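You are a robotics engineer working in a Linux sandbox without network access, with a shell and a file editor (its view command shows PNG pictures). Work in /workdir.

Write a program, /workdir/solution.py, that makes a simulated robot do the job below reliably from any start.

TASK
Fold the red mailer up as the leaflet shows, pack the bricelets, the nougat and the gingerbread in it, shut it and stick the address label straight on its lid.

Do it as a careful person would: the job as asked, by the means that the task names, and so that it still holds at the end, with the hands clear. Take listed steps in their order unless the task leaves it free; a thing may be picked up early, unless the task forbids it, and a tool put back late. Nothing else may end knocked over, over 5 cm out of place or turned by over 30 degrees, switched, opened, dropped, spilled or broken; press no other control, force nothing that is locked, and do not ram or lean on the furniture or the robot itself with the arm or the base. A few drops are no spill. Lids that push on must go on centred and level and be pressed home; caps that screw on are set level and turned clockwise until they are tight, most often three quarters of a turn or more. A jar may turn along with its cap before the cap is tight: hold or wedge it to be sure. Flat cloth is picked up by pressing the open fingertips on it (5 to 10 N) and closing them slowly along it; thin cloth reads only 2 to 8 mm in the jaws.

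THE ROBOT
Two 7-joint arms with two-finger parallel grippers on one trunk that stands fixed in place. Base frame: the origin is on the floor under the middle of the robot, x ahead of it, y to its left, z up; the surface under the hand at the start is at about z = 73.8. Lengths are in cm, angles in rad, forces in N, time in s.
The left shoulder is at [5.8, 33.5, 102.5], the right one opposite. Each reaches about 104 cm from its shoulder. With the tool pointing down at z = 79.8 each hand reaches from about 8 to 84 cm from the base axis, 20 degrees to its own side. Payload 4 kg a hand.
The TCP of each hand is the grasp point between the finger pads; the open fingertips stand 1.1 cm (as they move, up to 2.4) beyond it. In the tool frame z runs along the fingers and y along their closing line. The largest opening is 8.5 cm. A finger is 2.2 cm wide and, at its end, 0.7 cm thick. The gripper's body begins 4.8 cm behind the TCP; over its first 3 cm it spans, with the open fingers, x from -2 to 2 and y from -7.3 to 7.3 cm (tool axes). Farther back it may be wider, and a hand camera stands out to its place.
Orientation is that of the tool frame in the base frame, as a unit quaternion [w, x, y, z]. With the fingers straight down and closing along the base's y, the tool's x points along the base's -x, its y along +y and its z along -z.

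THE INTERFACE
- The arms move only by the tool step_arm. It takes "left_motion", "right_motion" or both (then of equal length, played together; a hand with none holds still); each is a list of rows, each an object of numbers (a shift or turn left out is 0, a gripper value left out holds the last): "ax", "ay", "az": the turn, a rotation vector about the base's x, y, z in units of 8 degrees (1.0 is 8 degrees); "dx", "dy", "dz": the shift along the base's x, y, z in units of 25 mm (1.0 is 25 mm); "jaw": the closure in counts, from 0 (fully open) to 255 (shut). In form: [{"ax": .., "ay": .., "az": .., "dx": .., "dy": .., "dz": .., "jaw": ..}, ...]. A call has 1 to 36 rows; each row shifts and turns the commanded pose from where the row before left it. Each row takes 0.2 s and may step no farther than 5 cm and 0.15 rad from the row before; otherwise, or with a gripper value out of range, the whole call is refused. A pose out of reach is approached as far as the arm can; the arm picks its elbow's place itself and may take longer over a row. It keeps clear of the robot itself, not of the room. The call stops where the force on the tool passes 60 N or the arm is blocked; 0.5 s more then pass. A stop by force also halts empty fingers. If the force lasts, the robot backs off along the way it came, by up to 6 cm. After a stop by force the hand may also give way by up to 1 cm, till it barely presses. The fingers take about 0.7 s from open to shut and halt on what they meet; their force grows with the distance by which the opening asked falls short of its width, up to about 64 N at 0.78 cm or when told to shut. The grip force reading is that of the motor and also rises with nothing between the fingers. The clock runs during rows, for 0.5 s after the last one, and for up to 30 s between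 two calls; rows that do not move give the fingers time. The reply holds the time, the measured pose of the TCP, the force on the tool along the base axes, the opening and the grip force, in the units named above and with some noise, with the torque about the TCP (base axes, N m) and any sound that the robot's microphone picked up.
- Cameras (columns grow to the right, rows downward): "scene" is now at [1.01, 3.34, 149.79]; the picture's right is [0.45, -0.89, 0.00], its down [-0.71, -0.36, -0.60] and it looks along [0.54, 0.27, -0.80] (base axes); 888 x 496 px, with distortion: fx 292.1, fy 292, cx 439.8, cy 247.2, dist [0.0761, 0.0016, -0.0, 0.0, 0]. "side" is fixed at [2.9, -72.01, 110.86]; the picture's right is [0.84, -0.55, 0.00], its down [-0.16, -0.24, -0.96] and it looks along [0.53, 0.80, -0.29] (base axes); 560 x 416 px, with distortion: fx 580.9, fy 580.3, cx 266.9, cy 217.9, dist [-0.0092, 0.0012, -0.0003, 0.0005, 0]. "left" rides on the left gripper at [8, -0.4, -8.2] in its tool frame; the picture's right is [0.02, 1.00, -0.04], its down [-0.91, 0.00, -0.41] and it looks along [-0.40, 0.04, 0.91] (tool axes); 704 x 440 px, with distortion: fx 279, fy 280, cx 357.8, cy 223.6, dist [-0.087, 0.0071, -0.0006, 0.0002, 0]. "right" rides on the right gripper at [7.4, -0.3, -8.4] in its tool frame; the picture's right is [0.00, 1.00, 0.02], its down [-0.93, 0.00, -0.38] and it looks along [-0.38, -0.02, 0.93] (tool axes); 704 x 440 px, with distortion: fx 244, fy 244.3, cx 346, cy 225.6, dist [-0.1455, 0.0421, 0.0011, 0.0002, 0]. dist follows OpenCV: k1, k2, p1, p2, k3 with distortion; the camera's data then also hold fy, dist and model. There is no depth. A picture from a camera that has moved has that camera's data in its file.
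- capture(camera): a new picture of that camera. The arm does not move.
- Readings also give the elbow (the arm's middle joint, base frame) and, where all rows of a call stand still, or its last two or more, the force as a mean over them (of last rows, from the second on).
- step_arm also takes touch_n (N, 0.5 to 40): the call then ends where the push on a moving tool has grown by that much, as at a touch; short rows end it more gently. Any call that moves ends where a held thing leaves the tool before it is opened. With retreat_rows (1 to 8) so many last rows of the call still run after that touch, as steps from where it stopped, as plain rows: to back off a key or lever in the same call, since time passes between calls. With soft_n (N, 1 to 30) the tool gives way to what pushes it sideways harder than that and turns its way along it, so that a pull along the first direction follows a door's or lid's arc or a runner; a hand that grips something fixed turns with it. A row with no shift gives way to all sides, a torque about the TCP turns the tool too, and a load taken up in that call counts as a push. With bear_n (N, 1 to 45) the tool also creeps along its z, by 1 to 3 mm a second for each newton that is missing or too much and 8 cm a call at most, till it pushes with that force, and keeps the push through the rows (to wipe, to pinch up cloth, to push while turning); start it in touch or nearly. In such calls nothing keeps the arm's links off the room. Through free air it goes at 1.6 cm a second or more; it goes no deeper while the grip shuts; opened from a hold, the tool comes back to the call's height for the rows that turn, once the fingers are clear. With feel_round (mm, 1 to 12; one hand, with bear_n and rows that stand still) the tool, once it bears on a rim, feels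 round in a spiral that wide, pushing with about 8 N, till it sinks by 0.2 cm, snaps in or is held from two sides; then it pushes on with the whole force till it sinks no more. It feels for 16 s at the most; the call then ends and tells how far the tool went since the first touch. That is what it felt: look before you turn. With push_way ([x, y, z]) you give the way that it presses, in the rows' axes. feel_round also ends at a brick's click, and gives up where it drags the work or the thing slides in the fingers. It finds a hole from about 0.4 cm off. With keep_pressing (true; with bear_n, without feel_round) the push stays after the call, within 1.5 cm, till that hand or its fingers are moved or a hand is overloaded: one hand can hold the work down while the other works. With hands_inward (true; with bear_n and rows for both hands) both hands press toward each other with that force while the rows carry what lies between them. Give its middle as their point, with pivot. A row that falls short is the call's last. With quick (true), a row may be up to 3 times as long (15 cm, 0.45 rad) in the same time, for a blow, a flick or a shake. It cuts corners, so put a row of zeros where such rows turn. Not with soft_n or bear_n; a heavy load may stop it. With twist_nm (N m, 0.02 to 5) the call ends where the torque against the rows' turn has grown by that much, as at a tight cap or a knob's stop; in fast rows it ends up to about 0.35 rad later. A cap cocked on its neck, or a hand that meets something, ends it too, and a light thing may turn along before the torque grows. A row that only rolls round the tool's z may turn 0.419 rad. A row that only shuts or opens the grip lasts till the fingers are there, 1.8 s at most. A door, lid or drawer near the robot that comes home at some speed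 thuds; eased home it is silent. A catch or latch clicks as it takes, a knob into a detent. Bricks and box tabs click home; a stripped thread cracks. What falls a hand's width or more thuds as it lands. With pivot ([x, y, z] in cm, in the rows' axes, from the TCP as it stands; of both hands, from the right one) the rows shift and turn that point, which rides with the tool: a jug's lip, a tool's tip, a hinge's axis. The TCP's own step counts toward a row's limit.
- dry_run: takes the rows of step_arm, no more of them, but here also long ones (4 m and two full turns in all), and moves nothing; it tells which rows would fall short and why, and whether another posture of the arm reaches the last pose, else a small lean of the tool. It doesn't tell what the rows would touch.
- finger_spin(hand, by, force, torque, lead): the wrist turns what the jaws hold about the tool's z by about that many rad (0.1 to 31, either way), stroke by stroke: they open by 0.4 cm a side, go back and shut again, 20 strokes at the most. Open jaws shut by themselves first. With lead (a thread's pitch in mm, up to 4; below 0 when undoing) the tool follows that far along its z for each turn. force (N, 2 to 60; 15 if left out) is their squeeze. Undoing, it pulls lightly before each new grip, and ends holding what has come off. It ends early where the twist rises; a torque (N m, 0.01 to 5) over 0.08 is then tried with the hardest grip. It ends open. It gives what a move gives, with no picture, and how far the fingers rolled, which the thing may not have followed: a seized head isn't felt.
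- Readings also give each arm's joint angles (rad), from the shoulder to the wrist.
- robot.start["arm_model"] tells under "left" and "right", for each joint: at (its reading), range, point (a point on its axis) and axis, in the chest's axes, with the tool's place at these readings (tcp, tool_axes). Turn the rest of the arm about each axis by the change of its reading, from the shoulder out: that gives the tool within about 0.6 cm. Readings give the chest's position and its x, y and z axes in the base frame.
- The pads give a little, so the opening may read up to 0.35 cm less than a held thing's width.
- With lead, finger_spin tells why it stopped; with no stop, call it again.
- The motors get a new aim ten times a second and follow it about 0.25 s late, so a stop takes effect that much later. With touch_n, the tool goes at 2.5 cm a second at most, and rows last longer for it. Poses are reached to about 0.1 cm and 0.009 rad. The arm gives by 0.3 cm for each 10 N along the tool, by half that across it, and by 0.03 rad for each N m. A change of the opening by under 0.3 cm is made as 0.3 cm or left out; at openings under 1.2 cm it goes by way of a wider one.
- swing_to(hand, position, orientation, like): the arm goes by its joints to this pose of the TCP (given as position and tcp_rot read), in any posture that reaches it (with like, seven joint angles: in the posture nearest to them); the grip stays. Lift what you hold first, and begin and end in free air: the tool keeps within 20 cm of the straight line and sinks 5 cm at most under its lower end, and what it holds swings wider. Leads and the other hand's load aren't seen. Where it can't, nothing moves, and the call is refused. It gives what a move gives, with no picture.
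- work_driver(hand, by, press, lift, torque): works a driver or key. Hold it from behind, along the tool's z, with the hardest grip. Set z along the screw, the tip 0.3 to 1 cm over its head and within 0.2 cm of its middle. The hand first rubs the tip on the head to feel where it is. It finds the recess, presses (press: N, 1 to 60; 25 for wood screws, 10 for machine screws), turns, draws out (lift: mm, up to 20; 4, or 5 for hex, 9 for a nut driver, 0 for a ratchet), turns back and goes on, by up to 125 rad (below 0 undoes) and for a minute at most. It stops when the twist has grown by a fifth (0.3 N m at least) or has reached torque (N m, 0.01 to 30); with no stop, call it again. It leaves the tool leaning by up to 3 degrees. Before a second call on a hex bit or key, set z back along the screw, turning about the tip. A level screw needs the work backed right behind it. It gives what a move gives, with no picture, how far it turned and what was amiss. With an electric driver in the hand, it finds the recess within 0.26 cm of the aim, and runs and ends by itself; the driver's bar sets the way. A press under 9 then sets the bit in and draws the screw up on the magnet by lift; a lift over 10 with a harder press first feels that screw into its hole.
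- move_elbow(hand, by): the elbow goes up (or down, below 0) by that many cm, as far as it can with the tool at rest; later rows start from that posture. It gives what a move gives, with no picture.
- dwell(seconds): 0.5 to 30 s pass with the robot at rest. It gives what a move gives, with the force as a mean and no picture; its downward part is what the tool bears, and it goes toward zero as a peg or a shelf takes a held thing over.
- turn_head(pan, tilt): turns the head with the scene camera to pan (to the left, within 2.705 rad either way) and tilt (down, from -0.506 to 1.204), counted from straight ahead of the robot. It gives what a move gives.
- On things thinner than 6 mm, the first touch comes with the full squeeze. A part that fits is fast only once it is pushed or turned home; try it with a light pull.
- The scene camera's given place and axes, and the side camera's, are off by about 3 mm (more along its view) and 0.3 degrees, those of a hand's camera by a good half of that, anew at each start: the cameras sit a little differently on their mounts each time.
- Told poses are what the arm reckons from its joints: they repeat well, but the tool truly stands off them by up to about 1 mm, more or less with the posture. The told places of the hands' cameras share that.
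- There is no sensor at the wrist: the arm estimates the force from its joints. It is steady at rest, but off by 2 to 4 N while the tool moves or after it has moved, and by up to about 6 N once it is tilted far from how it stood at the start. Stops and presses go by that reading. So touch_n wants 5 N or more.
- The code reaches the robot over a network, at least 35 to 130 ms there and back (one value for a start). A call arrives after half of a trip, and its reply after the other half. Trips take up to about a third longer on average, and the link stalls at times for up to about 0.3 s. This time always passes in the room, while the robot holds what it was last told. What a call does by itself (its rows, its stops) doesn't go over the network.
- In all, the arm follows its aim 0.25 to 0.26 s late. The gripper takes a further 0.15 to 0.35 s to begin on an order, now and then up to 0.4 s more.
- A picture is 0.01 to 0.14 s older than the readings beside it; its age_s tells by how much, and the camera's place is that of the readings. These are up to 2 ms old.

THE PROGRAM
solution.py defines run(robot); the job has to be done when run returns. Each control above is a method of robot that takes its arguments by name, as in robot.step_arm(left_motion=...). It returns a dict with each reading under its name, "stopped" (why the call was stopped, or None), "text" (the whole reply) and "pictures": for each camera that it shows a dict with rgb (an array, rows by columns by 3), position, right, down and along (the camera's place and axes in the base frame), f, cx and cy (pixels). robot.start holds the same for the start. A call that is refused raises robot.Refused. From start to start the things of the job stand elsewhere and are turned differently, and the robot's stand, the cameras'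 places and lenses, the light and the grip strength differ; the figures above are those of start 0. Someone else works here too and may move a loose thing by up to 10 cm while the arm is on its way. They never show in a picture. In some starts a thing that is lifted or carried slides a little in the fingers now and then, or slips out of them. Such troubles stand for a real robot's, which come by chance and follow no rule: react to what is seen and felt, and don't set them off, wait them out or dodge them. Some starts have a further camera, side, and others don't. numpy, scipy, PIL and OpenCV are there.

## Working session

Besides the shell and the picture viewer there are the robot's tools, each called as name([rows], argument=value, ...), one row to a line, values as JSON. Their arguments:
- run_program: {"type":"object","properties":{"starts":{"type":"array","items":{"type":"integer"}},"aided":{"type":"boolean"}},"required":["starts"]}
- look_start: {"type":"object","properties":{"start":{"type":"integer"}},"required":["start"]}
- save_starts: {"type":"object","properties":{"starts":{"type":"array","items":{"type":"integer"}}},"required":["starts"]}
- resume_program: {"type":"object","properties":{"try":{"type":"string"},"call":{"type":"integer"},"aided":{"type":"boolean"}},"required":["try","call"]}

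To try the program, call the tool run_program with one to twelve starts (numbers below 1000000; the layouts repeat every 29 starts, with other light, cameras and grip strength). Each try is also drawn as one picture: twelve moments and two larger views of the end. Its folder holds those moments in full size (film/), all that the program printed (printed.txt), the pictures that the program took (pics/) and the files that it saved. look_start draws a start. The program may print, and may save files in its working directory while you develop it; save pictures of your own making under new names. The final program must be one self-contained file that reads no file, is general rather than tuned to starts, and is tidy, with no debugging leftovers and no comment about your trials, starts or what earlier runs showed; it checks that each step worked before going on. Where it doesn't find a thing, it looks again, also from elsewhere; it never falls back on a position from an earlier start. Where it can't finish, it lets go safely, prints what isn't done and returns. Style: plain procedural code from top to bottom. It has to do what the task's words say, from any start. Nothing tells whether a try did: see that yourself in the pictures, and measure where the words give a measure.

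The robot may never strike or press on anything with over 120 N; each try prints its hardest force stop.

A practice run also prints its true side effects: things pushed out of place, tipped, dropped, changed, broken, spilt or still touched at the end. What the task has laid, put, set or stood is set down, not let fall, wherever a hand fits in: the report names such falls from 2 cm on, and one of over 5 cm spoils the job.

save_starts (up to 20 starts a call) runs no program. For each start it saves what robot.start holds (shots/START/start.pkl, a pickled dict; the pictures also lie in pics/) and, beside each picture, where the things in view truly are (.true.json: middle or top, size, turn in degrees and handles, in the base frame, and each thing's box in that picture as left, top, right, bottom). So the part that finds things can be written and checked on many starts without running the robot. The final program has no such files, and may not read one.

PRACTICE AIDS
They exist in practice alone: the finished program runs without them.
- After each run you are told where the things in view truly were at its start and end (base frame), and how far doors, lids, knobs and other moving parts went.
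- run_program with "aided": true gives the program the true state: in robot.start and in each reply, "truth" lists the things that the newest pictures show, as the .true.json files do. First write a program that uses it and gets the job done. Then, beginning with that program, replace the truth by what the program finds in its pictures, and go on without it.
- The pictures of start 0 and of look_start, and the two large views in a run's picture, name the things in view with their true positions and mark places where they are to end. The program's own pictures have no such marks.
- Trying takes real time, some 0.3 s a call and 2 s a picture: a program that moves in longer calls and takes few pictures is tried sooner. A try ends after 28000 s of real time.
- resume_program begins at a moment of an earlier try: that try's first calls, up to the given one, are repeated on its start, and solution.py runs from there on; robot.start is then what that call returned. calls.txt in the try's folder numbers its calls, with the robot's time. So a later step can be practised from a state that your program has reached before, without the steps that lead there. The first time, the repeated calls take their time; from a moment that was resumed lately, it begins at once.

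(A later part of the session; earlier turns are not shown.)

```bash
cd /workdir && mv src/x_exp.py dev/x_exp068.py && cat src/b_vision.py src/c_find.py
```

```text
# ---------------------------------------------------------------- seeing

def robot_spheres():
    """Spheres (x, y, z, radius) that cover both arms."""
    spheres = []
    for side in SIDES:
        tcp, tool = pose(side)
        half, tip = gap(side) / 2, finger_length(gap(side))
        parts = [(0, 0, -7, 3.2), (0, 0, -11, 4.6), (-3.5, 0, -10.3, 3.5), (8.4, 0, -10, 3), (5, 0, -16, 6.3)]
        parts += [(0, 0, z, 5.3) for z in span(-16, -31, 4)]
        for k in (-1, 1):
            parts += [(0, k * (half + 0.6), tip - back, 1.5) for back in (0.8, 2, 3.2)]
            parts += [(0, k * (half + 1.6), tip - 5.2, 2.6), (0, k * (4 + half / 5), -6.3, 3.1)]
        spheres += [(*(tcp + tool @ part[:3]), part[3]) for part in np.array(parts)]
        elbow = vec(*state.readings[HAND[side] + "_elbow"])
        for end in (tcp - 31 * tool[:, 2], shoulder(side)):
            spheres += [(*point, 6) for point in np.linspace(elbow, end, 10)]
    return np.array(spheres)


def look(*cameras):
    """New pictures, each with its camera's name and the arms' places."""
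    views = []
    for camera in cameras:
        name = HAND.get(camera, camera)
        view = dict(state.robot.capture(camera=name)["pictures"][name])
        view.update(name=name, rgb=np.asarray(view["rgb"], np.float32), spheres=robot_spheres())
        views.append(view)
    return views


def camera_pose(view, mounts):
    """The camera's place and axes, corrected for how it sits on its mount."""
    error = vec(*[mounts.get((view["name"], k), 0) for k in range(6)])
    axes = unit([view["right"], view["down"], view["along"]]).T
    return vec(*view["position"]) + axes @ error[:3], axes @ cv2.Rodrigues(np.radians(error[3:]))[0]


def sample(view, image, points):
    """An image's values at points of the camera frame, and whether they lie inside the picture."""
    depth = np.maximum(points[..., 2], 1e-3)
    x, y = points[..., 0] / depth, points[..., 1] / depth
    k1, k2, p1, p2, k3 = view.get("dist", np.zeros(5))
    r = np.minimum(x * x + y * y, 9)
    gain = 1 + r * (k1 + r * (k2 + r * k3))
    column = view["cx"] + view["f"] * (x * gain + 2 * p1 * x * y + p2 * (r + 2 * x * x))
    line = view["cy"] + view.get("fy", view["f"]) * (y * gain + p1 * (r + 2 * y * y) + 2 * p2 * x * y)
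    inside = (r < 3) & (1 + r * (3 * k1 + r * (5 * k2 + r * 7 * k3)) > 0.2)
    inside &= (column > 1) & (column < image.shape[1] - 2) & (line > 1) & (line < image.shape[0] - 2)
    return map_coordinates(image, [line, column], order=1, mode="nearest"), inside


def hidden(view, points):
    """Whether an arm stands before these points of the camera frame."""
    eye, axes = camera_pose(view, state.mounts)
    centres, radii = (view["spheres"][:, :3] - eye) @ axes, view["spheres"][:, 3]
    tangents = (centres ** 2).sum(1) - radii ** 2
    along = unit(points) @ centres.T
    nearer = along - radii < np.linalg.norm(points, axis=-1, keepdims=True)
    return ((tangents > 4) & (along > 0) & (along ** 2 > tangents) & nearer).any(-1)


def seen_at(view, image, points):
    """An image's values at points of the base frame; zero where the camera cannot see them."""
    eye, axes = camera_pose(view, state.mounts)
    points = (points - eye) @ axes
    values, inside = sample(view, image, points)
    return values * (inside & ~hidden(view, points))


def edges_in(view, polygons, mounts):
    """The polygons' edges in the camera frame: starts, ends, and inward normals of their planes of sight."""
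    eye, axes = camera_pose(view, mounts)
    starts = (np.vstack(polygons) - eye) @ axes
    ends = (np.vstack([part for p in polygons for part in (p[1:], p[:1])]) - eye) @ axes
    middles = (np.repeat([p.mean(0) for p in polygons], [len(p) for p in polygons], 0) - eye) @ axes
    normals = unit(np.cross(starts, ends))
    return starts, ends, normals * np.sign((normals * middles).sum(1, keepdims=True))


def covered(points, polygons, normals):
    """Whether the lines of sight through these points meet one of the convex polygons."""
    within = normals @ points.T > 0
    return np.any([part.all(0) for part in np.split(within, np.cumsum([len(p) for p in polygons])[:-1])], 0)


def match_area(views, colour, shape, guesses, spread, reach):
    """Moves a shape until it covers most of its colour and least of anything else."""
    middle = np.vstack(shape(guesses[0])).mean(0)
    grid = np.stack(np.meshgrid(*[np.linspace(-reach, reach, 81)] * 2), -1).reshape(-1, 2)
    samples = []
    for view in views:
        eye, axes = camera_pose(view, state.mounts)
        centre = (middle - eye) @ axes
        points = centre + grid @ frame(centre, (1, 0.4, 0))[:, :2].T
        values, inside = sample(view, colour(view), points)
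        inside &= ~hidden(view, 1.5 * points)
        samples.append((points[inside], values[inside]))

    def worth(place, guess):
        polygons = shape(place)
        total = -sum(((place[key] - guess[key]) / spread[key]) ** 2 for key in spread)
        for view, (points, values) in zip(views, samples):
            total += values[covered(points, polygons, edges_in(view, polygons, state.mounts)[2])].sum()
        return total

    results = []
    for guess in sorted(guesses, key=lambda g: -worth(g, g))[:3]:
        place, best = guess, worth(guess, guess)
        for size in (1, 1, 0.5, 0.5, 0.25, 0.25, 0.12):
            for key in spread:
                for sign in (-1, 1):
                    while True:
                        trial = {**place, key: place[key] + sign * size * spread[key]}
                        value = worth(trial, guess)
                        if value <= best:
                            break
                        place, best = trial, value
        results.append((best, place))
    return max(results, key=lambda result: result[0])[1]


def outline_offsets(view, image, polygons, mounts, reach):
    """Points along a shape's outline (edge, part of it, outward direction), and how far outside them its colour ends."""
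    starts, ends, normals = edges_in(view, polygons, mounts)
    counts = np.ceil(np.linalg.norm(ends - starts, axis=1) / 0.7).astype(int)
    edge = np.repeat(np.arange(len(counts)), counts)
    part = np.concatenate([(np.arange(n) + 0.5) / n for n in counts])[:, None]
    points, outward = starts[edge] + part * (ends - starts)[edge], -normals[edge]
    free = covered(points - 0.4 * outward, polygons, normals) & sample(view, image, points)[1]
    for away in (0.1, 0.7):
        free &= ~covered(points + away * outward, polygons, normals) & ~hidden(view, points + away * outward)
    points, outward = points[free], outward[free]
    steps = span(-reach - 0.5, reach + 0.5, 0.05)
    profiles, inside = sample(view, image, points[:, None] + steps[:, None] * outward[:, None])
    falls = np.maximum(-gaussian_filter1d(profiles, 2, order=1), 0) * inside
    peaks = steps[np.argmax(falls / (1 + (steps / reach) ** 2), 1)]
    falls = falls * (abs(steps - peaks[:, None]) < 0.45)
    offsets = falls @ steps / (falls.sum(1) + 1e-9)
    return edge[free], part[free], outward, np.where(falls.sum(1) > 0.6, offsets, np.inf)


def match_outline(views, colour, shape, guess, spread, reaches=(1.5, 1.0, 0.6, 0.4)):
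    """Lays a shape's outline exactly on its colour's edges. 'fit' is the share of the outline found there."""
    images = [colour(view) for view in views]
    place, keys = dict(guess), list(spread)
    for reach in reaches:
        trials = [place] + [{**place, key: place[key] + 0.01 * spread[key]} for key in keys]
        shapes = [shape(trial) for trial in trials]
        slopes, offsets = [], []
        for view, image in zip(views, images):
            edge, part, outward, offset = outline_offsets(view, image, shapes[0], {**state.mounts, **place}, reach)
            edges = [edges_in(view, polygons, {**state.mounts, **trial}) for trial, polygons in zip(trials, shapes)]
            moved = np.array([((a + part * (b - a)) * outward).sum(1) for a, b in ((e[0][edge], e[1][edge]) for e in edges)])
            slopes.append(100 * (moved[1:] - moved[0]).T)
            offsets.append(offset)
        slopes, offsets = np.vstack(slopes), np.concatenate(offsets)
        count = len(offsets)
        slopes, offsets = slopes[np.isfinite(offsets)], offsets[np.isfinite(offsets)]
        strayed = vec(*[(place[key] - guess[key]) / spread[key] for key in keys])
        change = np.zeros(len(keys))
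        for _ in range(6):
            weights = 10 / (1 + ((offsets - slopes @ change) / (0.6 * reach)) ** 2) ** 2
            change = np.linalg.solve((slopes.T * weights) @ slopes + np.eye(len(keys)), (slopes.T * weights) @ offsets - strayed)
        place.update({key: place[key] + step * spread[key] for key, step in zip(keys, change)})
        place["fit"] = (abs(offsets - slopes @ change) < 0.3).sum() / max(count, 20)
    return place


def placed(place, points):
    return np.asarray(points, float) @ turn(UP, place["yaw"]).T + vec(place["x"], place["y"], place["z"])


def shifted(place, shift, **changes):
    return {**place, **dict(zip("xyz", placed(place, shift))), **changes}


def apart(a, b):
    return np.hypot(a["x"] - b["x"], a["y"] - b["y"])


def rectangle(place):
    u, v = place["length"] / 2, place["width"] / 2
    return [placed(place, [(-u, -v, 0), (u, -v, 0), (u, v, 0), (-u, v, 0)])]


def level(z):
    """A half-centimetre grid of points over the table, at height z."""
    return np.stack(np.meshgrid(span(15, 95, 0.5), span(-70, 70, 0.5), [z]), -1)[:, :, 0]


def densest(points, values, size):
    """The point of such a grid with the highest values round it."""
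    x, y, z = points.reshape(-1, 3)[np.argmax(cv2.GaussianBlur(values.astype(np.float32), (0, 0), 2 * size))]
    return {"x": x, "y": y, "z": z}


def ratio(a, b, middle, width):
    """From -1 to 1 as a / b passes the middle value."""
    return np.clip(np.log((a + 3) / (b + 3) / middle) / width, -1, 1)


def channels(view):
    return cv2.split(cv2.GaussianBlur(view["rgb"], (0, 0), 0.6))


def red(view):
    r, g, _ = channels(view)
    return ratio(r, g, 1.66, 0.25)


def green(view):
    r, g, b = channels(view)
    return np.minimum(ratio(g, r, 1.1, 0.15), ratio(g, b, 1.0, 0.1))


def blue(view):
    r, g, b = channels(view)
    return np.minimum(ratio(b, r, 1.2, 0.3), ratio(b, g, 1.02, 0.15))


def pale_at(place):
    """The colour of a pale rectangle: nearer in brightness to its inside than to what lies round it."""
    def pale(view):
        _, g, b = channels(view)
        corners = rectangle(place)[0]
        rim = np.vstack([np.linspace(a, b, 20) for a, b in zip(corners, np.roll(corners, 1, 0))]) - corners.mean(0)
        inner = seen_at(view, g + b, corners.mean(0) + 0.7 * rim)
        outer = seen_at(view, g + b, corners.mean(0) + rim + 3 * unit(rim))
        inner, outer = np.percentile(inner, 80) + 1, np.percentile(outer, 80) + 1
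        return ratio(g + b, max(inner, 1.2 * outer) + outer, 0.5, 0.12)
    return pale


# ---------------------------------------------------------------- the mailer's shape

def across(*rows):
    """A symmetric outline from its right half."""
    return list(rows) + [(-u, v) for u, v in reversed(rows)]


def mailer_panels():
    """Each panel of the flat blank: the panel it hangs on, a point and the axis of its crease, its outline."""
    panels = {
        "floor": (None, (0, 0), X, across((9.3, -5.85), (9.3, 5.85))),
        "front": ("floor", (0, -5.85), -X, across((9.07, -12.95), (9.07, -5.85))),
        "back": ("floor", (0, 5.85), X, across((9.07, 5.85), (9.07, 13.05))),
        "lid": ("back", (0, 13.05), X, across((8.5, 13.05), (8.5, 24.45))),
        "tuck": ("lid", (0, 24.45), X, across((8.05, 24.45), (8, 29.3), (7.45, 30.6), (6.1, 31.15))),
    }
    ear = [(9.07, 6.1), (14.45, 6.2), (14.45, 11.25), (11.9, 12.7), (9.07, 12.85)]
    wing = [(8.5, 13.3), (10.3, 13.65), (12.55, 15.15), (14.8, 18), (14.8, 21.7), (8.5, 24.1)]
    for side in SIDES:
        for name, parent, u, outline in (
                ("front ear", "front", 9.07, [(u, -v) for u, v in ear]),
                ("back ear", "back", 9.07, ear),
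                ("wing", "lid", 8.5, wing),
                ("outer", "floor", 9.3, [(9.3, -5.85), (16.5, -5.85), (16.5, 5.85), (9.3, 5.85)]),
                ("top", ("outer", side), 16.5, [(16.5, -5.6), (17, -5.6), (17, 5.6), (16.5, 5.6)]),
                ("inner", ("top", side), 17, [(17, -5.6), (24, -5.25), (24, 5.25), (17, 5.6)])):
            panels[name, side] = (parent, (side * u, 0), -side * Y, [(side * a, b) for a, b in outline])
    return {name: (parent, vec(*point, CARD / 2), axis, np.array([(*p, CARD / 2) for p in outline]))
            for name, (parent, point, axis, outline) in panels.items()}


PANELS = mailer_panels()


def mailer(place):
    """The panels' outlines in the base frame, for a place and the creases' angles."""
    poses = {None: (turn(UP, place["yaw"]), vec(place["x"], place["y"], place["z"]))}
    polygons = []
    for name, (parent, point, axis, outline) in PANELS.items():
        axes, origin = poses[parent]
        folded = axes @ turn(axis, place.get(name, 0))
        poses[name] = folded, origin + (axes - folded) @ point
        polygons.append(outline @ folded.T + poses[name][1])
    return polygons


# ---------------------------------------------------------------- finding things

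CARTONS = {"bricelets": (12.5, 5.2), "nougat": (11.5, 4.0), "gingerbread": (10.0, 5.5)}
COLOURS = {"nougat": green, "gingerbread": blue}
CARTON_HEIGHT = 1.6
FEEDER_HEIGHT = 7.5
BAND = 1.7


def local(place, points):
    """Base-frame points in a place's own frame."""
    return (np.asarray(points) - placed(place, (0, 0, 0))) @ turn(UP, place["yaw"])


def on_table(points):
    """Whether points lie over the table's free part, in front of the leaflet."""
    points = local(state.edge, points)
    return (abs(points[..., 0]) < 54) & (points[..., 1] > 0) & (points[..., 1] < 44 + 6 * (abs(points[..., 0]) > 28))


def paleness(view, points):
    """How much brighter than the table round it each grid point is."""
    _, g, b = channels(view)
    bright = seen_at(view, (g + b) / 2, points)
    usable = on_table(points) & (bright > 0) & (seen_at(view, red(view), points) < -0.5)
    weight = usable.astype(np.float32)
    for _ in range(3):
        table = cv2.GaussianBlur(bright * weight, (0, 0), 16) / (cv2.GaussianBlur(weight, (0, 0), 16) + 1e-6) + 1
        weight = (usable & (abs(bright / table - 1) < 0.2)).astype(np.float32)
    return np.where(usable, bright / table - 1, 0)


def find_blank(view):
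    points = level(state.table)
    spot = densest(points, np.maximum(seen_at(view, red(view), points), 0), 9)
    guesses = [{**spot, "x": spot["x"] + 5 * sin(yaw), "y": spot["y"] - 5 * cos(yaw), "yaw": yaw, **dict.fromkeys(PANELS, 0)}
               for yaw in range(-270, 90, 15)]
    spread = {"x": 3, "y": 3, "yaw": 10}
    return match_outline([view], red, mailer, match_area([view], red, mailer, guesses, spread, 40), {**spread, "z": 1})


def find_edge(view, blank):
    """The table's front edge: the first long line before the mailer where the picture turns darker."""
    depths = span(8, 30, 0.25)
    grid = np.stack(np.meshgrid(-depths, span(-50, 50, 1), [0]), -1)[:, :, 0][..., [1, 0, 2]]
    image = sum(channels(view)) * (red(view) < -0.3)
    yaws = span(-105, -75, 0.5)
    falls = []
    for yaw in yaws:
        bright = seen_at(view, image, placed({**blank, "yaw": yaw}, grid))
        seen = (bright[:, :-3] > 0) & (bright[:, 3:] > 0)
        falls.append((ratio(bright[:, :-3], bright[:, 3:], 1, 0.2) * seen).sum(0) / (seen.sum(0) + 10))
    falls = np.array(falls)
    first = np.argmax(falls.max(0) > min(0.4, 0.85 * falls.max()))
    best, depth = np.unravel_index(np.argmax(falls[:, first:first + 8]), falls[:, first:first + 8].shape)
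    x, y, z = placed({**blank, "yaw": yaws[best]}, (0, 0.6 - depths[first + depth], 0))
    return {"x": x, "y": y, "z": z, "yaw": yaws[best], "fit": 1.8 * falls.max()}


def spot_carton(name, view):
    """A carton's rough place from one picture."""
    points = level(state.table + CARTON_HEIGHT)
    length, width = CARTONS[name]
    colour = COLOURS.get(name)
    if colour:
        values = seen_at(view, colour(view), points)
    else:
        values = 3 * paleness(view, points) * (seen_at(view, np.maximum(green(view), blue(view)), points) < 0)
    away = np.linalg.norm(local(state.label, points)[..., :2] - (0, 3), axis=-1) > 16
    guess = {**densest(points, np.clip(values, 0, 1) * on_table(points) * away, 2.5), "length": length, "width": width}
    colour = colour or pale_at({**guess, "yaw": 0, "length": 6, "width": 6})
    guesses = [{**guess, "yaw": yaw} for yaw in range(0, 180, 15)]
    return measure_carton(name, view, match_area([view], colour, rectangle, guesses, {"x": 2, "y": 2, "yaw": 10}, 12))


def measure_carton(name, view, guess):
    colour = COLOURS.get(name) or pale_at(guess)
    place = match_outline([view], colour, rectangle, guess, {"x": 1, "y": 1, "yaw": 10, "length": 0.8, "width": 0.4})
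    a, b, c, d = rectangle(place)[0]
    filled = (seen_at(view, colour(view), np.linspace(np.linspace(a, b, 25), np.linspace(d, c, 25), 15)) > 0).mean()
    sized = np.allclose((place["length"], place["width"]), CARTONS[name], rtol=0.1, atol=1.2)
    return {**place, "fit": place["fit"] * (filled > 0.3) * sized}


def spot_label(view):
    """The label's white part, found with the red band and the dark feeder behind it."""
    points = level(state.table + FEEDER_HEIGHT)
    pale = np.clip(paleness(view, points), -0.5, 0.5).astype(np.float32)
    redness = (seen_at(view, red(view), points) > 0).astype(np.float32)
    offsets = np.stack(np.meshgrid(span(-12, 12, 0.5), span(-12, 12, 0.5), [0]), -1)[:, :, 0]
    results = []
    for yaw in range(-180, 1, 6):
        u, v, _ = np.moveaxis(offsets @ turn(UP, yaw), -1, 0)
        white, band, feeder = [1.0 * ((abs(u) < 5) & (v > a) & (v < b)) for a, b in ((-3.7, 3.7), (3.7, 5.5), (5.5, 10))]
        scores = cv2.filter2D(pale, -1, white - feeder) + cv2.filter2D(redness, -1, 2 * band - feeder)
        results.append((scores.max(), yaw, *points.reshape(-1, 3)[np.argmax(scores)]))
    _, yaw, x, y, z = max(results)
    return measure_label([view], {"x": x, "y": y, "z": z, "yaw": yaw, "length": 10, "width": 9.1 - BAND})


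def measure_label(views, guess):
    spread = {"x": 2, "y": 2, "yaw": 20}
    place = match_area(views, pale_at(guess), rectangle, [guess], spread, 12)
    return match_outline(views, pale_at(place), rectangle, place, {**spread, "z": 0.05, "length": 0.2, "width": 0.2})
```

```bash
cd /workdir && cat src/d_prep.py src/f_fold.py
```

```text
def locate(creases=None, hands=(), others=({},)):
    """Measures the mailer's place and these creases' angles anew; others are states that it may be in as well."""
    spread = {"x": 1.5, "y": 1.5, "yaw": 4, **(creases or {})}
    guesses = [{**box, "x": box["x"] + dx, "y": box["y"] + dy}
               for box in ({**state.box, **other} for other in others) for dx in (0, -6, 6) for dy in (0, -6, 6)]
    for cameras, least in ((hands, 0.6), (SIDES, 0.4)):
        views = look("scene", *cameras)
        place = match_outline(views, red, mailer, match_area(views, red, mailer, guesses, spread, 36), spread)
        if place["fit"] > least:
            moved = apart(place, state.box) + abs(place["yaw"] - state.box["yaw"]) / 6
            state.box = place
            work_at(place)
            return moved
    raise Trouble("the mailer is not seen as it should be")


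# ---------------------------------------------------------------- getting ready

def go_home():
    move({side: [home(side)] for side in SIDES})


def look_round(find, what):
    """Looks for a thing with the head's camera, then with the head turned, then with the hands' cameras."""
    for pan, camera in ((0, "scene"), (0.35, "scene"), (-0.35, "scene"), (0, LEFT), (0, RIGHT)):
        if pan:
            read(state.robot.turn_head(pan=pan, tilt=1.0))
        view = look(camera)[0]
        if pan:
            read(state.robot.turn_head(pan=0, tilt=1.0))
        place = find(view)
        if place["fit"] > 0.6:
            return place
    raise Trouble(f"the {what} is not in sight")


def calibrate():
    """Feels the table's height and finds, on the flat blank, how the cameras sit on their mounts."""
    for _ in range(3):
        state.box = look_round(find_blank, "mailer")
        x, y, z = placed(state.box, (0, 5, 0))
        work_at({"x": min(x, 58), "y": y, "z": z, "yaw": -90})
        views = []
        for u, v, height, camera in ((14, -3, 27, 180), (12, 0, 17, 90), (13, 6, 24, 0)):
            move({side: [at((side * u, v, height), down(side * camera), OPEN)] for side in SIDES})
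            views += look(*SIDES)
        side = LEFT if y > 0 else RIGHT
        work_at(state.box)
        move({side: [at((side * 2, 0, 12), down(0), OPEN)], -side: [home(-side)]})
        go(side, at((side * 2, 0, 3), down(0), OPEN))
        touched = go(side, at((side * 2, 0, -2.5), down(0), OPEN), step=0.2, touch_n=8)
        height = state.origin[2] + fingertips(side)[2] - CARD
        go(side, here(side, (0, 0, 12)), home(side))
        if touched and locate() < 0.3:
            spread = {(name, k): size * error for name, size in (("scene", 1), ("left", 0.6), ("right", 0.6))
                      for k, error in enumerate((0.3, 0.3, 0.8, 0.3, 0.3, 0.3))}
            guess = {**state.box, "z": height, **dict.fromkeys(spread, 0)}
            place = match_outline(views + look("scene"), red, mailer, guess, {"x": 3, "y": 3, "yaw": 10, **spread},
                                  (2.5, 1.5, 1.0, 0.6, 0.4))
            if place["fit"] > 0.7:
                state.mounts = {key: place.pop(key) for key in spread}
                state.box, state.table = place, height
                return
    raise Trouble("the flat mailer could not be measured")


def survey():
    read(state.robot.turn_head(pan=0, tilt=1.0))
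    state.aim = {side: (*pose(side), OPEN) for side in SIDES}
    for side in sorted(SIDES, key=lambda s: abs(pose(s)[0][1])):
        swing_home(side)
    calibrate()
    state.edge = look_round(lambda view: find_edge(view, state.box), "table's edge")
    state.label = look_round(spot_label, "label")
    state.cartons = {name: look_round(lambda view: spot_carton(name, view), name) for name in CARTONS}


def choose_places():
    """Where to start the fold over the table's edge and where to go on: clear of the feeder, midway between the arms."""
    edge = state.edge
    feeder = local(edge, placed(state.label, [(u, v, 0) for u in (-6, 6) for v in (-2, 10.6)]))[:, 0].max()
    cartons = min(local(edge, rectangle(carton)[0])[:, 0].min() for carton in state.cartons.values())
    middle, depth, _ = local(edge, (53, 0, 0))
    u = max(feeder + 29.5, np.clip(cartons - 26.5, middle - 6, middle))
    state.overhang = dict(zip("xyz", placed(edge, (u, 8.5, 0))), yaw=edge["yaw"])
    state.pulled = shifted(state.overhang, (0, np.clip(37 - state.overhang["x"], -8, 0), 0))
    state.bench = dict(zip("xyz", placed(edge, (u, np.clip(depth, 10, 26), 0))), yaw=-90)


def next_push(box):
    """Where the next push takes the blank toward the table's edge, and the point and outward direction that each hand pushes at."""
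    u, v, _ = local(state.overhang, placed(box, (0, 0, 0)))
    yaw = wrap(box["yaw"] - state.overhang["yaw"])
    spots = {side: (vec(side * 15.9, 5.85, 0), Y) for side in SIDES}
    if v > 1 and abs(yaw) < 3 * v:
        u, v, yaw = u + v * sin(yaw / 2), 0, 0
    elif v > 1 and yaw > 0:
        u, v = u + v * sin(yaw) / cos(yaw), 0
    elif abs(yaw) > 4:
        spots = {side: (vec(side * 14.45, -7.6 if side * yaw > 0 else 9.6, 0), side * X) for side in SIDES}
        pivot = np.clip(np.clip(u / sin(yaw), *(v - vec(6.5, -1)) / (1 - cos(yaw))), -4, 16)
        u, v, yaw = u - pivot * sin(yaw), v - pivot * (1 - cos(yaw)), 0
    else:
        return None, None
    return dict(zip("xyz", placed(state.overhang, (u, v, 0))), yaw=state.overhang["yaw"] + yaw), spots


def way_to(goal, start):
    """Places on the arc from one place to another."""
    yaw, shift = wrap(goal["yaw"] - start["yaw"]) + 1e-6, local(start, placed(goal, (0, 0, 0)))
    return [dict(zip("xyz", placed(start, turn(UP, (f - 1) * yaw / 2) @ shift * sin(f * yaw / 2) / sin(yaw / 2))),
                 yaw=start["yaw"] + f * yaw) for f in span(0, 1, 0.1)]


def distance_to(polygons):
    """A function that tells how near a rectangle comes to these polygons, seen from above."""
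    free = np.ones((400, 400), np.uint8)
    for polygon in polygons:
        cv2.fillConvexPoly(free, np.round(2 * polygon[:, :2] + (100, 200)).astype(np.int32), 0)
    distances = cv2.distanceTransform(free, cv2.DIST_L2, 5) / 2

    def distance(place):
        corners = rectangle(place)[0][:, :2]
        cells = np.round(2 * np.linspace(corners, np.roll(corners, 1, 0), 12) + (100, 200)).astype(int).clip(0, 399)
        return distances[cells[..., 1], cells[..., 0]].min()
    return distance


def make_room():
    """Sets aside the cartons that lie on the blank or in its way."""
    choose_places()
    way = [state.box]
    while goal := next_push(way[-1])[0]:
        way += way_to(goal, way[-1])
    way += way_to(state.overhang, way[-1])
    swept = [panel for place in way for panel in mailer(place)]
    flaps = {"length": 49, "width": 12}
    swept += [rectangle({**place, "length": 36, "width": 20})[0] for place in way]
    swept += rectangle({**state.overhang, **flaps, "width": 34})
    swept += [rectangle({**place, **flaps})[0] for place in way_to(state.bench, state.overhang)]
    from_mailer = distance_to(swept)
    for name in CARTONS:
        for _ in range(4):
            carton = state.cartons[name]
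            if from_mailer(carton) > 1:
                break
            from_others = distance_to_others(name)
            spots = [{**carton, "x": carton["x"] + dx, "y": carton["y"] + dy, "yaw": yaw, "cost": np.hypot(dx, dy) + cost}
                     for dx in range(-12, 30, 2) for dy in range(-24, 1, 2) for yaw, cost in ((carton["yaw"], 0), (0, 5))]
            spots = (spot for spot in sorted(spots, key=lambda s: s["cost"])
                     if from_mailer(spot) > 3 and from_others(spot) > 3.5 and on_table(rectangle(spot)[0] - 4 * X).all())
            spot = next(spots, None)
            if spot is None:
                break
            set_aside(name, spot)


# ---------------------------------------------------------------- front and back walls

OPEN_BOX = {"back": 4, "lid": 5, "tuck": 3}


def pinching(side):
    return 0.08 < gap(side) < 0.5


def slide_blank():
    """Pushes the flat blank by its edges, with the fingertips' narrow sides, until it lies square over the table's edge."""
    def pushing(places, height, away):
        paths = {side: [] for side in SIDES}
        for place in places:
            work_at(place)
            for side, (point, outward) in spots.items():
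                paths[side].append(at(point + (1.1 + away) * outward + height * UP, down(-90 * outward[0], -0.07 * outward[0])))
        return paths

    for _ in range(8):
        goal, spots = next_push(state.box)
        if goal is None:
            return
        way = way_to(goal, state.box)
        move(pushing(way[:1], 9, 0.8))
        move(pushing(way[:1], 1, 0.8))
        if locate() < 0.6:
            move(pushing(way[:1], -0.25, 0.8), step=0.5)
            move(pushing(way, -0.25, -0.15), step=0.4)
            move(pushing(way[-1:], 0.3, 0.6), step=0.5)
        move({side: [here(side, (0, 0, 9))] for side in SIDES})
        locate(others=[{}] + way[2::2])
    raise Trouble("the blank does not follow the hands")


def press_floor(side):
    """Slides the blank over the table's edge and sets a hand's open fingertips firmly on its floor."""
    locate()
    for _ in range(3):
        slide_blank()
        go(side, *[at((side * 3.8, 2.5, z), down(0), OPEN) for z in (8, 0.6)])
        if locate() < 0.7:
            return press(side, 18)
        go(side, here(side, (0, 0, 8)))
    raise Trouble("the blank does not stay in place")


def wall_grip(side):
    return down(-side * 90, side * 0.45)


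def hook_tool(side):
    return down(180, side * 0.1, -0.35)


def swung(side, angle, radius=11.8):
    """The hand on the front wall, with the floor swung up by that angle about its back crease."""
    wall = np.interp(angle, [90, 150], [90, 115])
    point = (side * 5, 5.85 - radius * cos(angle) - 4.2 * cos(wall), 0.1 + radius * sin(angle) + 4.2 * sin(wall))
    return at(point, turn(X, 90 - wall) @ wall_grip(side))


def choose_holder():
    """The hand that takes the front wall: the one that reaches better both under it and over the lid."""
    def margin(side):
        work_at(state.pulled)
        far = leeway(side, swung(side, 150))
        work_at(state.overhang)
        near = leeway(side, at((side * 6, -15.2, -2), hook_tool(side)))
        return near if far > -1 else min(near, far)
    state.holder = max(SIDES, key=margin)


def pinch_front(side, opening, lead):
    """Takes the front wall from above and stands it upright; it may lean outward by the lead."""
    tool = wall_grip(side)
    go(side, at((side * 7.5, -5.85 - lead, 9.5), tool, opening), at((side * 5, -5.85 - lead, 4.3), tool, opening))
    for first in (opening, 2, 2):
        go(side, *[at((side * 5, -5.85 - lead * g / opening, 4.3), tool, g) for g in span(first, 0, 1)])
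        wait(0.5)
        if pinching(side) and np.linalg.norm(force(side)) < 9:
            state.box["front"] = 90
            return True
    leave_front(side)
    return False


def leave_front(side):
    go(side, here(side, opening=4))
    go(side, here(side, (side * 3, 0, 8)))


def hook_front(side, angle):
    """Gets a fingertip under the front wall at that angle, creases the wall past upright and takes hold of it."""
    tool, u = hook_tool(side), side * 6
    below = [at((u, -13.6, -2.9), tool), at((u, -13, -3.1), tool)] if angle == 0 else []
    arc = [(a, np.interp(a, [0, 30], [6.1, 5.6])) for a in span(angle, 128, 6)]
    go(side, at((u + side * 12, -8, 14), down(180)), at((u, -14.5, 9), down(180)), at((u, -15.2, 2), tool), *below)
    go(side, *[at((u, -6.89 - r * cos(a) - 0.1 * sin(a), r * sin(a) - 0.36), tool) for a, r in arc], step=1)
    go(side, at((u, -11, 4.5), tool), at((u, -12, 9.5), tool))
    return pinch_front(side, OPEN, 2.15)


def raise_front():
    choose_holder()
    press_floor(-state.holder)
    for _ in range(3):
        if hook_front(state.holder, 0):
            return
        locate({"front": 20}, SIDES, ({"front": 0}, {"front": 60}))
    raise Trouble("the front wall did not come up")


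def crease_back():
    """Swings the floor over the pinned lid, far enough for the back wall to stay up, and slides the box to its place."""
    side = state.holder
    go(-side, here(-side, (0, 0, 3)))
    state.box.update(state.pulled)
    work_at(state.box)
    go(side, swung(side, 0, 11.7), step=1)
    pin = down(side * 90, -side * 0.55, -0.15)
    go(-side, at((-side * 6, 29, 4), pin), at((-side * 6, 29, 1), pin))
    press(-side, 22)
    go(side, *[swung(side, a) for a in span(0, 150, 6)])
    go(side, *[swung(side, a) for a in span(150, 90, 8)])
    go(-side, here(-side, (0, 0, 3)), at((-side * 18, 24, 14), pin), at((-side * 30, 16, 22), down(180)))
    go(side, *[swung(side, a, np.interp(a, [0, 20], [11.7, 12])) for a in span(90, 0, 6)])
    creases = {"back": 12, "lid": 5, "tuck": 3}
    locate(creases, others=({"back": 56}, {"back": 20}))
    if not pinching(side) or state.box["back"] < 40:
        raise Trouble("the back wall did not stay up")
    work_at(state.bench)
    go(side, swung(side, 0, 11.7), step=1)
    state.box.update(state.bench)
    locate(creases)


def flatten_back(side):
    """Presses the back wall nearly flat onto the floor, so that it springs back no farther than upright."""
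    def pushing(angle):
        radius = np.interp(angle, [60, 90, 120], [13, 12, 6.3])
        lean = np.interp(angle, [125, 145], [0.8, 0.2])
        point = (side * np.interp(angle, [90, 145], [9.5, 4.5]), 6.95 + radius * cos(angle), 0.2 + radius * sin(angle))
        return at(point, down(180, side * lean, 0.2))

    tool, behind = down(180, side * 0.8), state.box["back"] - 27
    go(side, at((side * 21, 17, 9), tool), pushing(behind))
    go(side, *[pushing(a) for a in span(behind, 161, 6)], step=1.5)
    for _ in range(8):
        wait(2.5)
        if fingertips(side)[2] < 2.6:
            break
    go(side, *[pushing(a) for a in span(161, 70, 5)], step=1.5)
    go(side, at((side * 21, 11, 12), tool))


def set_back():
    """With the box pinned by a side flap, sets the back wall upright and takes hold of the front wall again."""
    side = state.holder
    go(-side, *[at((-side * 22, 0, z), wall_grip(-side), 7) for z in (8, 1)])
    press(-side, 30)
    leave_front(side)
    for upright in (86, 86, 80, 80, 80):
        go(side, at((side * 21, -3, 13), down(180, side * 0.8)))
        locate({**OPEN_BOX, "front": 8, "back": 8}, [side], ({"front": 38, "back": 90}, {"front": 38, "back": 55}))
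        if state.box["back"] < upright:
            flatten_back(side)
        elif hook_front(side, 20):
            return go(-side, here(-side, (0, 0, 8)))
    raise Trouble("the front and back walls could not be stood upright")


# ---------------------------------------------------------------- the double side walls

def fold_ears(side):
    """Sweeps both ears of a side well past square, so that they spring back to about square."""
    def behind(end, angle, tool, height, radius=4.0):
        along, normal = vec(side * cos(angle), -end * sin(angle), 0), vec(side * sin(angle), end * cos(angle), 0)
        finger = 0.1 + 1.1 * abs(normal @ tool[:, 0]) + 0.9 * abs(normal @ tool[:, 1])
        return vec(side * 9.07, end * 5.85, height) + radius * along + finger * normal

    def under_wing(angle):
        return down(180, side * np.interp(angle, [60, 125], [1.2, 0.8]), np.interp(angle, [60, 125], [0, -0.45]))

    tool = under_wing(0)
    start = behind(1, 0, tool, 2.3) + vec(side * 0.5, 2.7, 0)
    go(side, at(start - 8 * tool[:, 2] + 12 * UP, tool), at(start - 5 * tool[:, 2], tool), at(start, tool))
    go(side, *[at(behind(1, a, under_wing(a), 2, np.interp(a, [0, 60], [4.5, 4])), under_wing(a))
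               for a in span(0, 172, 12)], step=1)
    wait(2)
    tool = under_wing(150)
    go(side, *[at(behind(1, a, tool, 2), tool) for a in span(172, 75, 12)], at((side * 13, 0, 3), tool), step=1.5)
    tool = down(180, side * 0.35)
    start = behind(-1, -10, tool, 3)
    go(side, at((side * 14, -1, 10), tool), at(start + 7 * UP, tool), at(start, tool))
    go(side, *[at(behind(-1, a, tool, 3), tool) for a in span(0, 162, 12)], step=1)
    wait(2)
    go(side, *[at(behind(-1, a, tool, 3), tool) for a in span(162, 70, 12)], at((side * 14, -3, 10), tool), step=1.5)
    state.box.update({("front ear", side): 90, ("back ear", side): 90})


def stand_back_wall(side):
    """Nudges the back wall just upright: less, and its ear holds the side wall's top up; more, and the wing is in the flap's way."""
    tool, pushing = down(180, side * 0.8), down(180, side * 0.8, 0.25)
    aside = at((side * 24, 2, 13), tool)
    go(side, aside)
    for v in (7, 6.4, None):
        locate({**OPEN_BOX, "back": 10}, [side])
        if state.box["back"] > 86 or v is None:
            return
        go(side, at((side * 21, 15.5, 12), tool), at((side * 9.5, 15.5, 12), tool))
        go(side, at((side * 9.5, v, 12), pushing), step=1)
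        go(side, at((side * 9.5, 10, 12), pushing), step=0.3)
        go(side, at((side * 21, 12, 13), tool), aside)


def raise_flap(side, first):
    """Tips the box to get a fingertip under the side flap's end, and lifts the flap upright."""
    roll, pivot, lean = (12, 15.5, 20) if first else (14, 9.4, 0)
    tool, pivot, foot = down(180, side * 0.42), vec(-side * pivot, 0, 0), vec(0, -5.85, 0.1)
    rest = state.aim[-side]

    def held(tip, wall):
        tipping, leaning = turn(Y, -side * tip), turn(X, wall)
        tcp = pivot + tipping @ (foot + leaning @ (local(state.box, rest[0]) - foot) - pivot)
        return placed(state.box, tcp), state.axes @ tipping @ leaning @ state.axes.T @ rest[1], 0

    def hook(angle, tip=0, shift=(0, 0, 0)):
        end = pivot + turn(Y, -side * tip) @ (vec(side * (9.3 + 14.55 * cos(angle)), -1.5, 14.55 * sin(angle)) - pivot)
        return at(end + 2.6 * tool[:, 2] + 1.35 * side * np.sign(tool[0, 1]) * tool[:, 1] + shift, tool)

    move({-side: [held(roll, 0)], side: [hook(-3, roll, (side * 1.5, 0, 8))]})
    go(side, hook(-3, roll, (side * 1.5, 0, 0)))
    go(side, hook(-3, roll), step=1)
    parts = span(0, 1, 0.15)
    move({-side: [held(roll * (1 - f), lean * min(1, 3 * f)) for f in parts],
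          side: [hook(38 * f, roll * (1 - f)) for f in parts]}, step=1)
    for upright in (83, 82, 0):
        go(side, *[hook(a) for a in span(38, 88, 4)])
        go(-side, rest)
        locate({("outer", side): 8, "back": 5}, [-side], [{("outer", side): a, "back": 86, "lid": 0} for a in (88, 45, 0)])
        if state.box["outer", side] < 70 or state.box["back"] > upright:
            break
        go(side, *[hook(a) for a in span(88, 30, 4)], hook(30, 0, (side * 2, 0, 6)))
        state.box["outer", side] = 44
        stand_back_wall(side)
        go(side, hook(30, 0, (side * 2, 0, 6)), hook(30))
    return state.box["outer", side] > 70


def astride(side, height, opening):
    """The jaws over a side wall, with the outer finger against it."""
    return at((side * 9.5, -1.5, height), down(180), opening, side * np.sign(down(180)[0, 1]))


def roll_in(side):
    """One finger backs the outer wall while the other rolls the inner wall over the ears."""
    tool = down(180, side * 0.42)

    def over(angle, opening):
        radius = np.interp(angle, [0, 90], [4.3, 4.6])
        finger = 0.1 + max(0, 0.7 * cos(angle + 23), 1.35 * cos(angle + 23) - 0.5 * sin(angle + 23))
        u = 9.3 - 0.5 * sin(angle / 2) - radius * sin(angle) + finger * cos(angle)
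        z = 7.3 + 0.5 * cos(angle / 2) + radius * cos(angle) + finger * sin(angle)
        return at((side * u, -1.5, z), tool, opening, -side * np.sign(tool[0, 1]))

    go(side, *[over(0, g) for g in span(0, 6.8, 0.5)])
    go(side, *[over(a, 6.8) for a in span(0, 90, 6)])


def gather_side(side):
    """Comes at a rolled wall that has sprung open from outside, and stands it upright between the open jaws."""
    tool = down(180, side * 0.55)
    way = [at((side * u, -1.5, z), tool, OPEN, side * np.sign(tool[0, 1])) for u, z in ((18, 12), (18, 4.5), (9.8, 4.8))]
    go(side, way[0])
    go(side, *way[1:], step=0.7)


def clamp_side(side):
    """Squeezes the double wall until its tabs have scraped over the floor to their slots, and lets go with a downward drag."""
    go(side, astride(side, 5.2, 4.9), astride(side, 4.5, 4), step=0.15, turn_step=0.04)
    go(side, *[astride(side, 4.3, g) for g in span(3.5, 2.1, 0.35)])
    if gap(side) > 2.6:
        raise Trouble("an inner wall did not roll in")
    for _ in range(8):
        go(side, astride(side, 2.6, 2), astride(side, 2.6, 1.8))
        go(side, (*astride(side, 2.6, 0.7)[:2], 0))
        for _ in range(3):
            wait(1.5)
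            if gap(side) < 0.82:
                go(side, here(side, (0, 0, -0.6)), step=0.3)
                go(side, here(side, opening=0.5))
                return go(side, at((side * 9.1, -1.5, 2.1), down(180), 3))
        go(side, at((side * 9.1, -1.5, 2.6), down(180), 2.5))


def lock_side(side):
    """Clamps the double wall and presses its top down until both tabs click home."""
    tool, clicks = down(180), state.clicks
    shut, sprung = [dict(zip([("outer", side), ("top", side), ("inner", side)], angles)) for angles in ([90] * 3, (50, 40, 68))]
    for _ in range(3):
        clamp_side(side)
        go(side, at((side * 9.1, -1.5, 8.6), tool, 3))
        go(side, at((side * 9, -1.5, 8.2), tool))
        for height in span(7.1, 5.9, 0.3):
            if state.clicks < clicks + 2 and force(side)[2] < 36:
                go(side, at((side * 9, -1.5, height), tool), step=0.3)
        go(side, at((side * 9, -1.5, 10), tool), at((side * 12, -5, 13), tool, 4), at((side * 22, -5, 14), tool, 4))
        if state.clicks >= clicks + 2:
            return locate(OPEN_BOX, [side], [shut])
        locate(OPEN_BOX, [side], (shut, sprung))
        stand_back_wall(side)
        gather_side(side)
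    raise Trouble("a side wall's tabs did not click home")


def build_side(side, first):
    """Builds one double wall while the other hand holds the front wall."""
    for _ in range(3):
        fold_ears(side)
        stand_back_wall(side)
        if raise_flap(side, first):
            break
        go(side, here(side, (side * 3, -2, 8)))
    else:
        raise Trouble("the side flap did not come up")
    roll_in(side)
    lock_side(side)


def first_side():
    build_side(-state.holder, True)


def second_side():
    side = state.holder
    leave_front(side)
    go(side, at((side * 24, -6, 16), down(180)))
    for opening, lead in ((4, 0.35), (6, 1.0), (OPEN, 2.15)):
        state.box["front"] = 86
        locate({**OPEN_BOX, "front": 4}, [-side])
        if pinch_front(-side, opening, lead):
            break
    else:
        raise Trouble("the front wall could not be taken")
    locate(OPEN_BOX, [side])
    build_side(side, False)
    leave_front(-side)
    move({s: [at((s * 24, -6, 16), down(180)), home(s)] for s in SIDES})
    for s in SIDES:
        swing_home(s)
    state.box["front"] = 89
    locate(OPEN_BOX)
```

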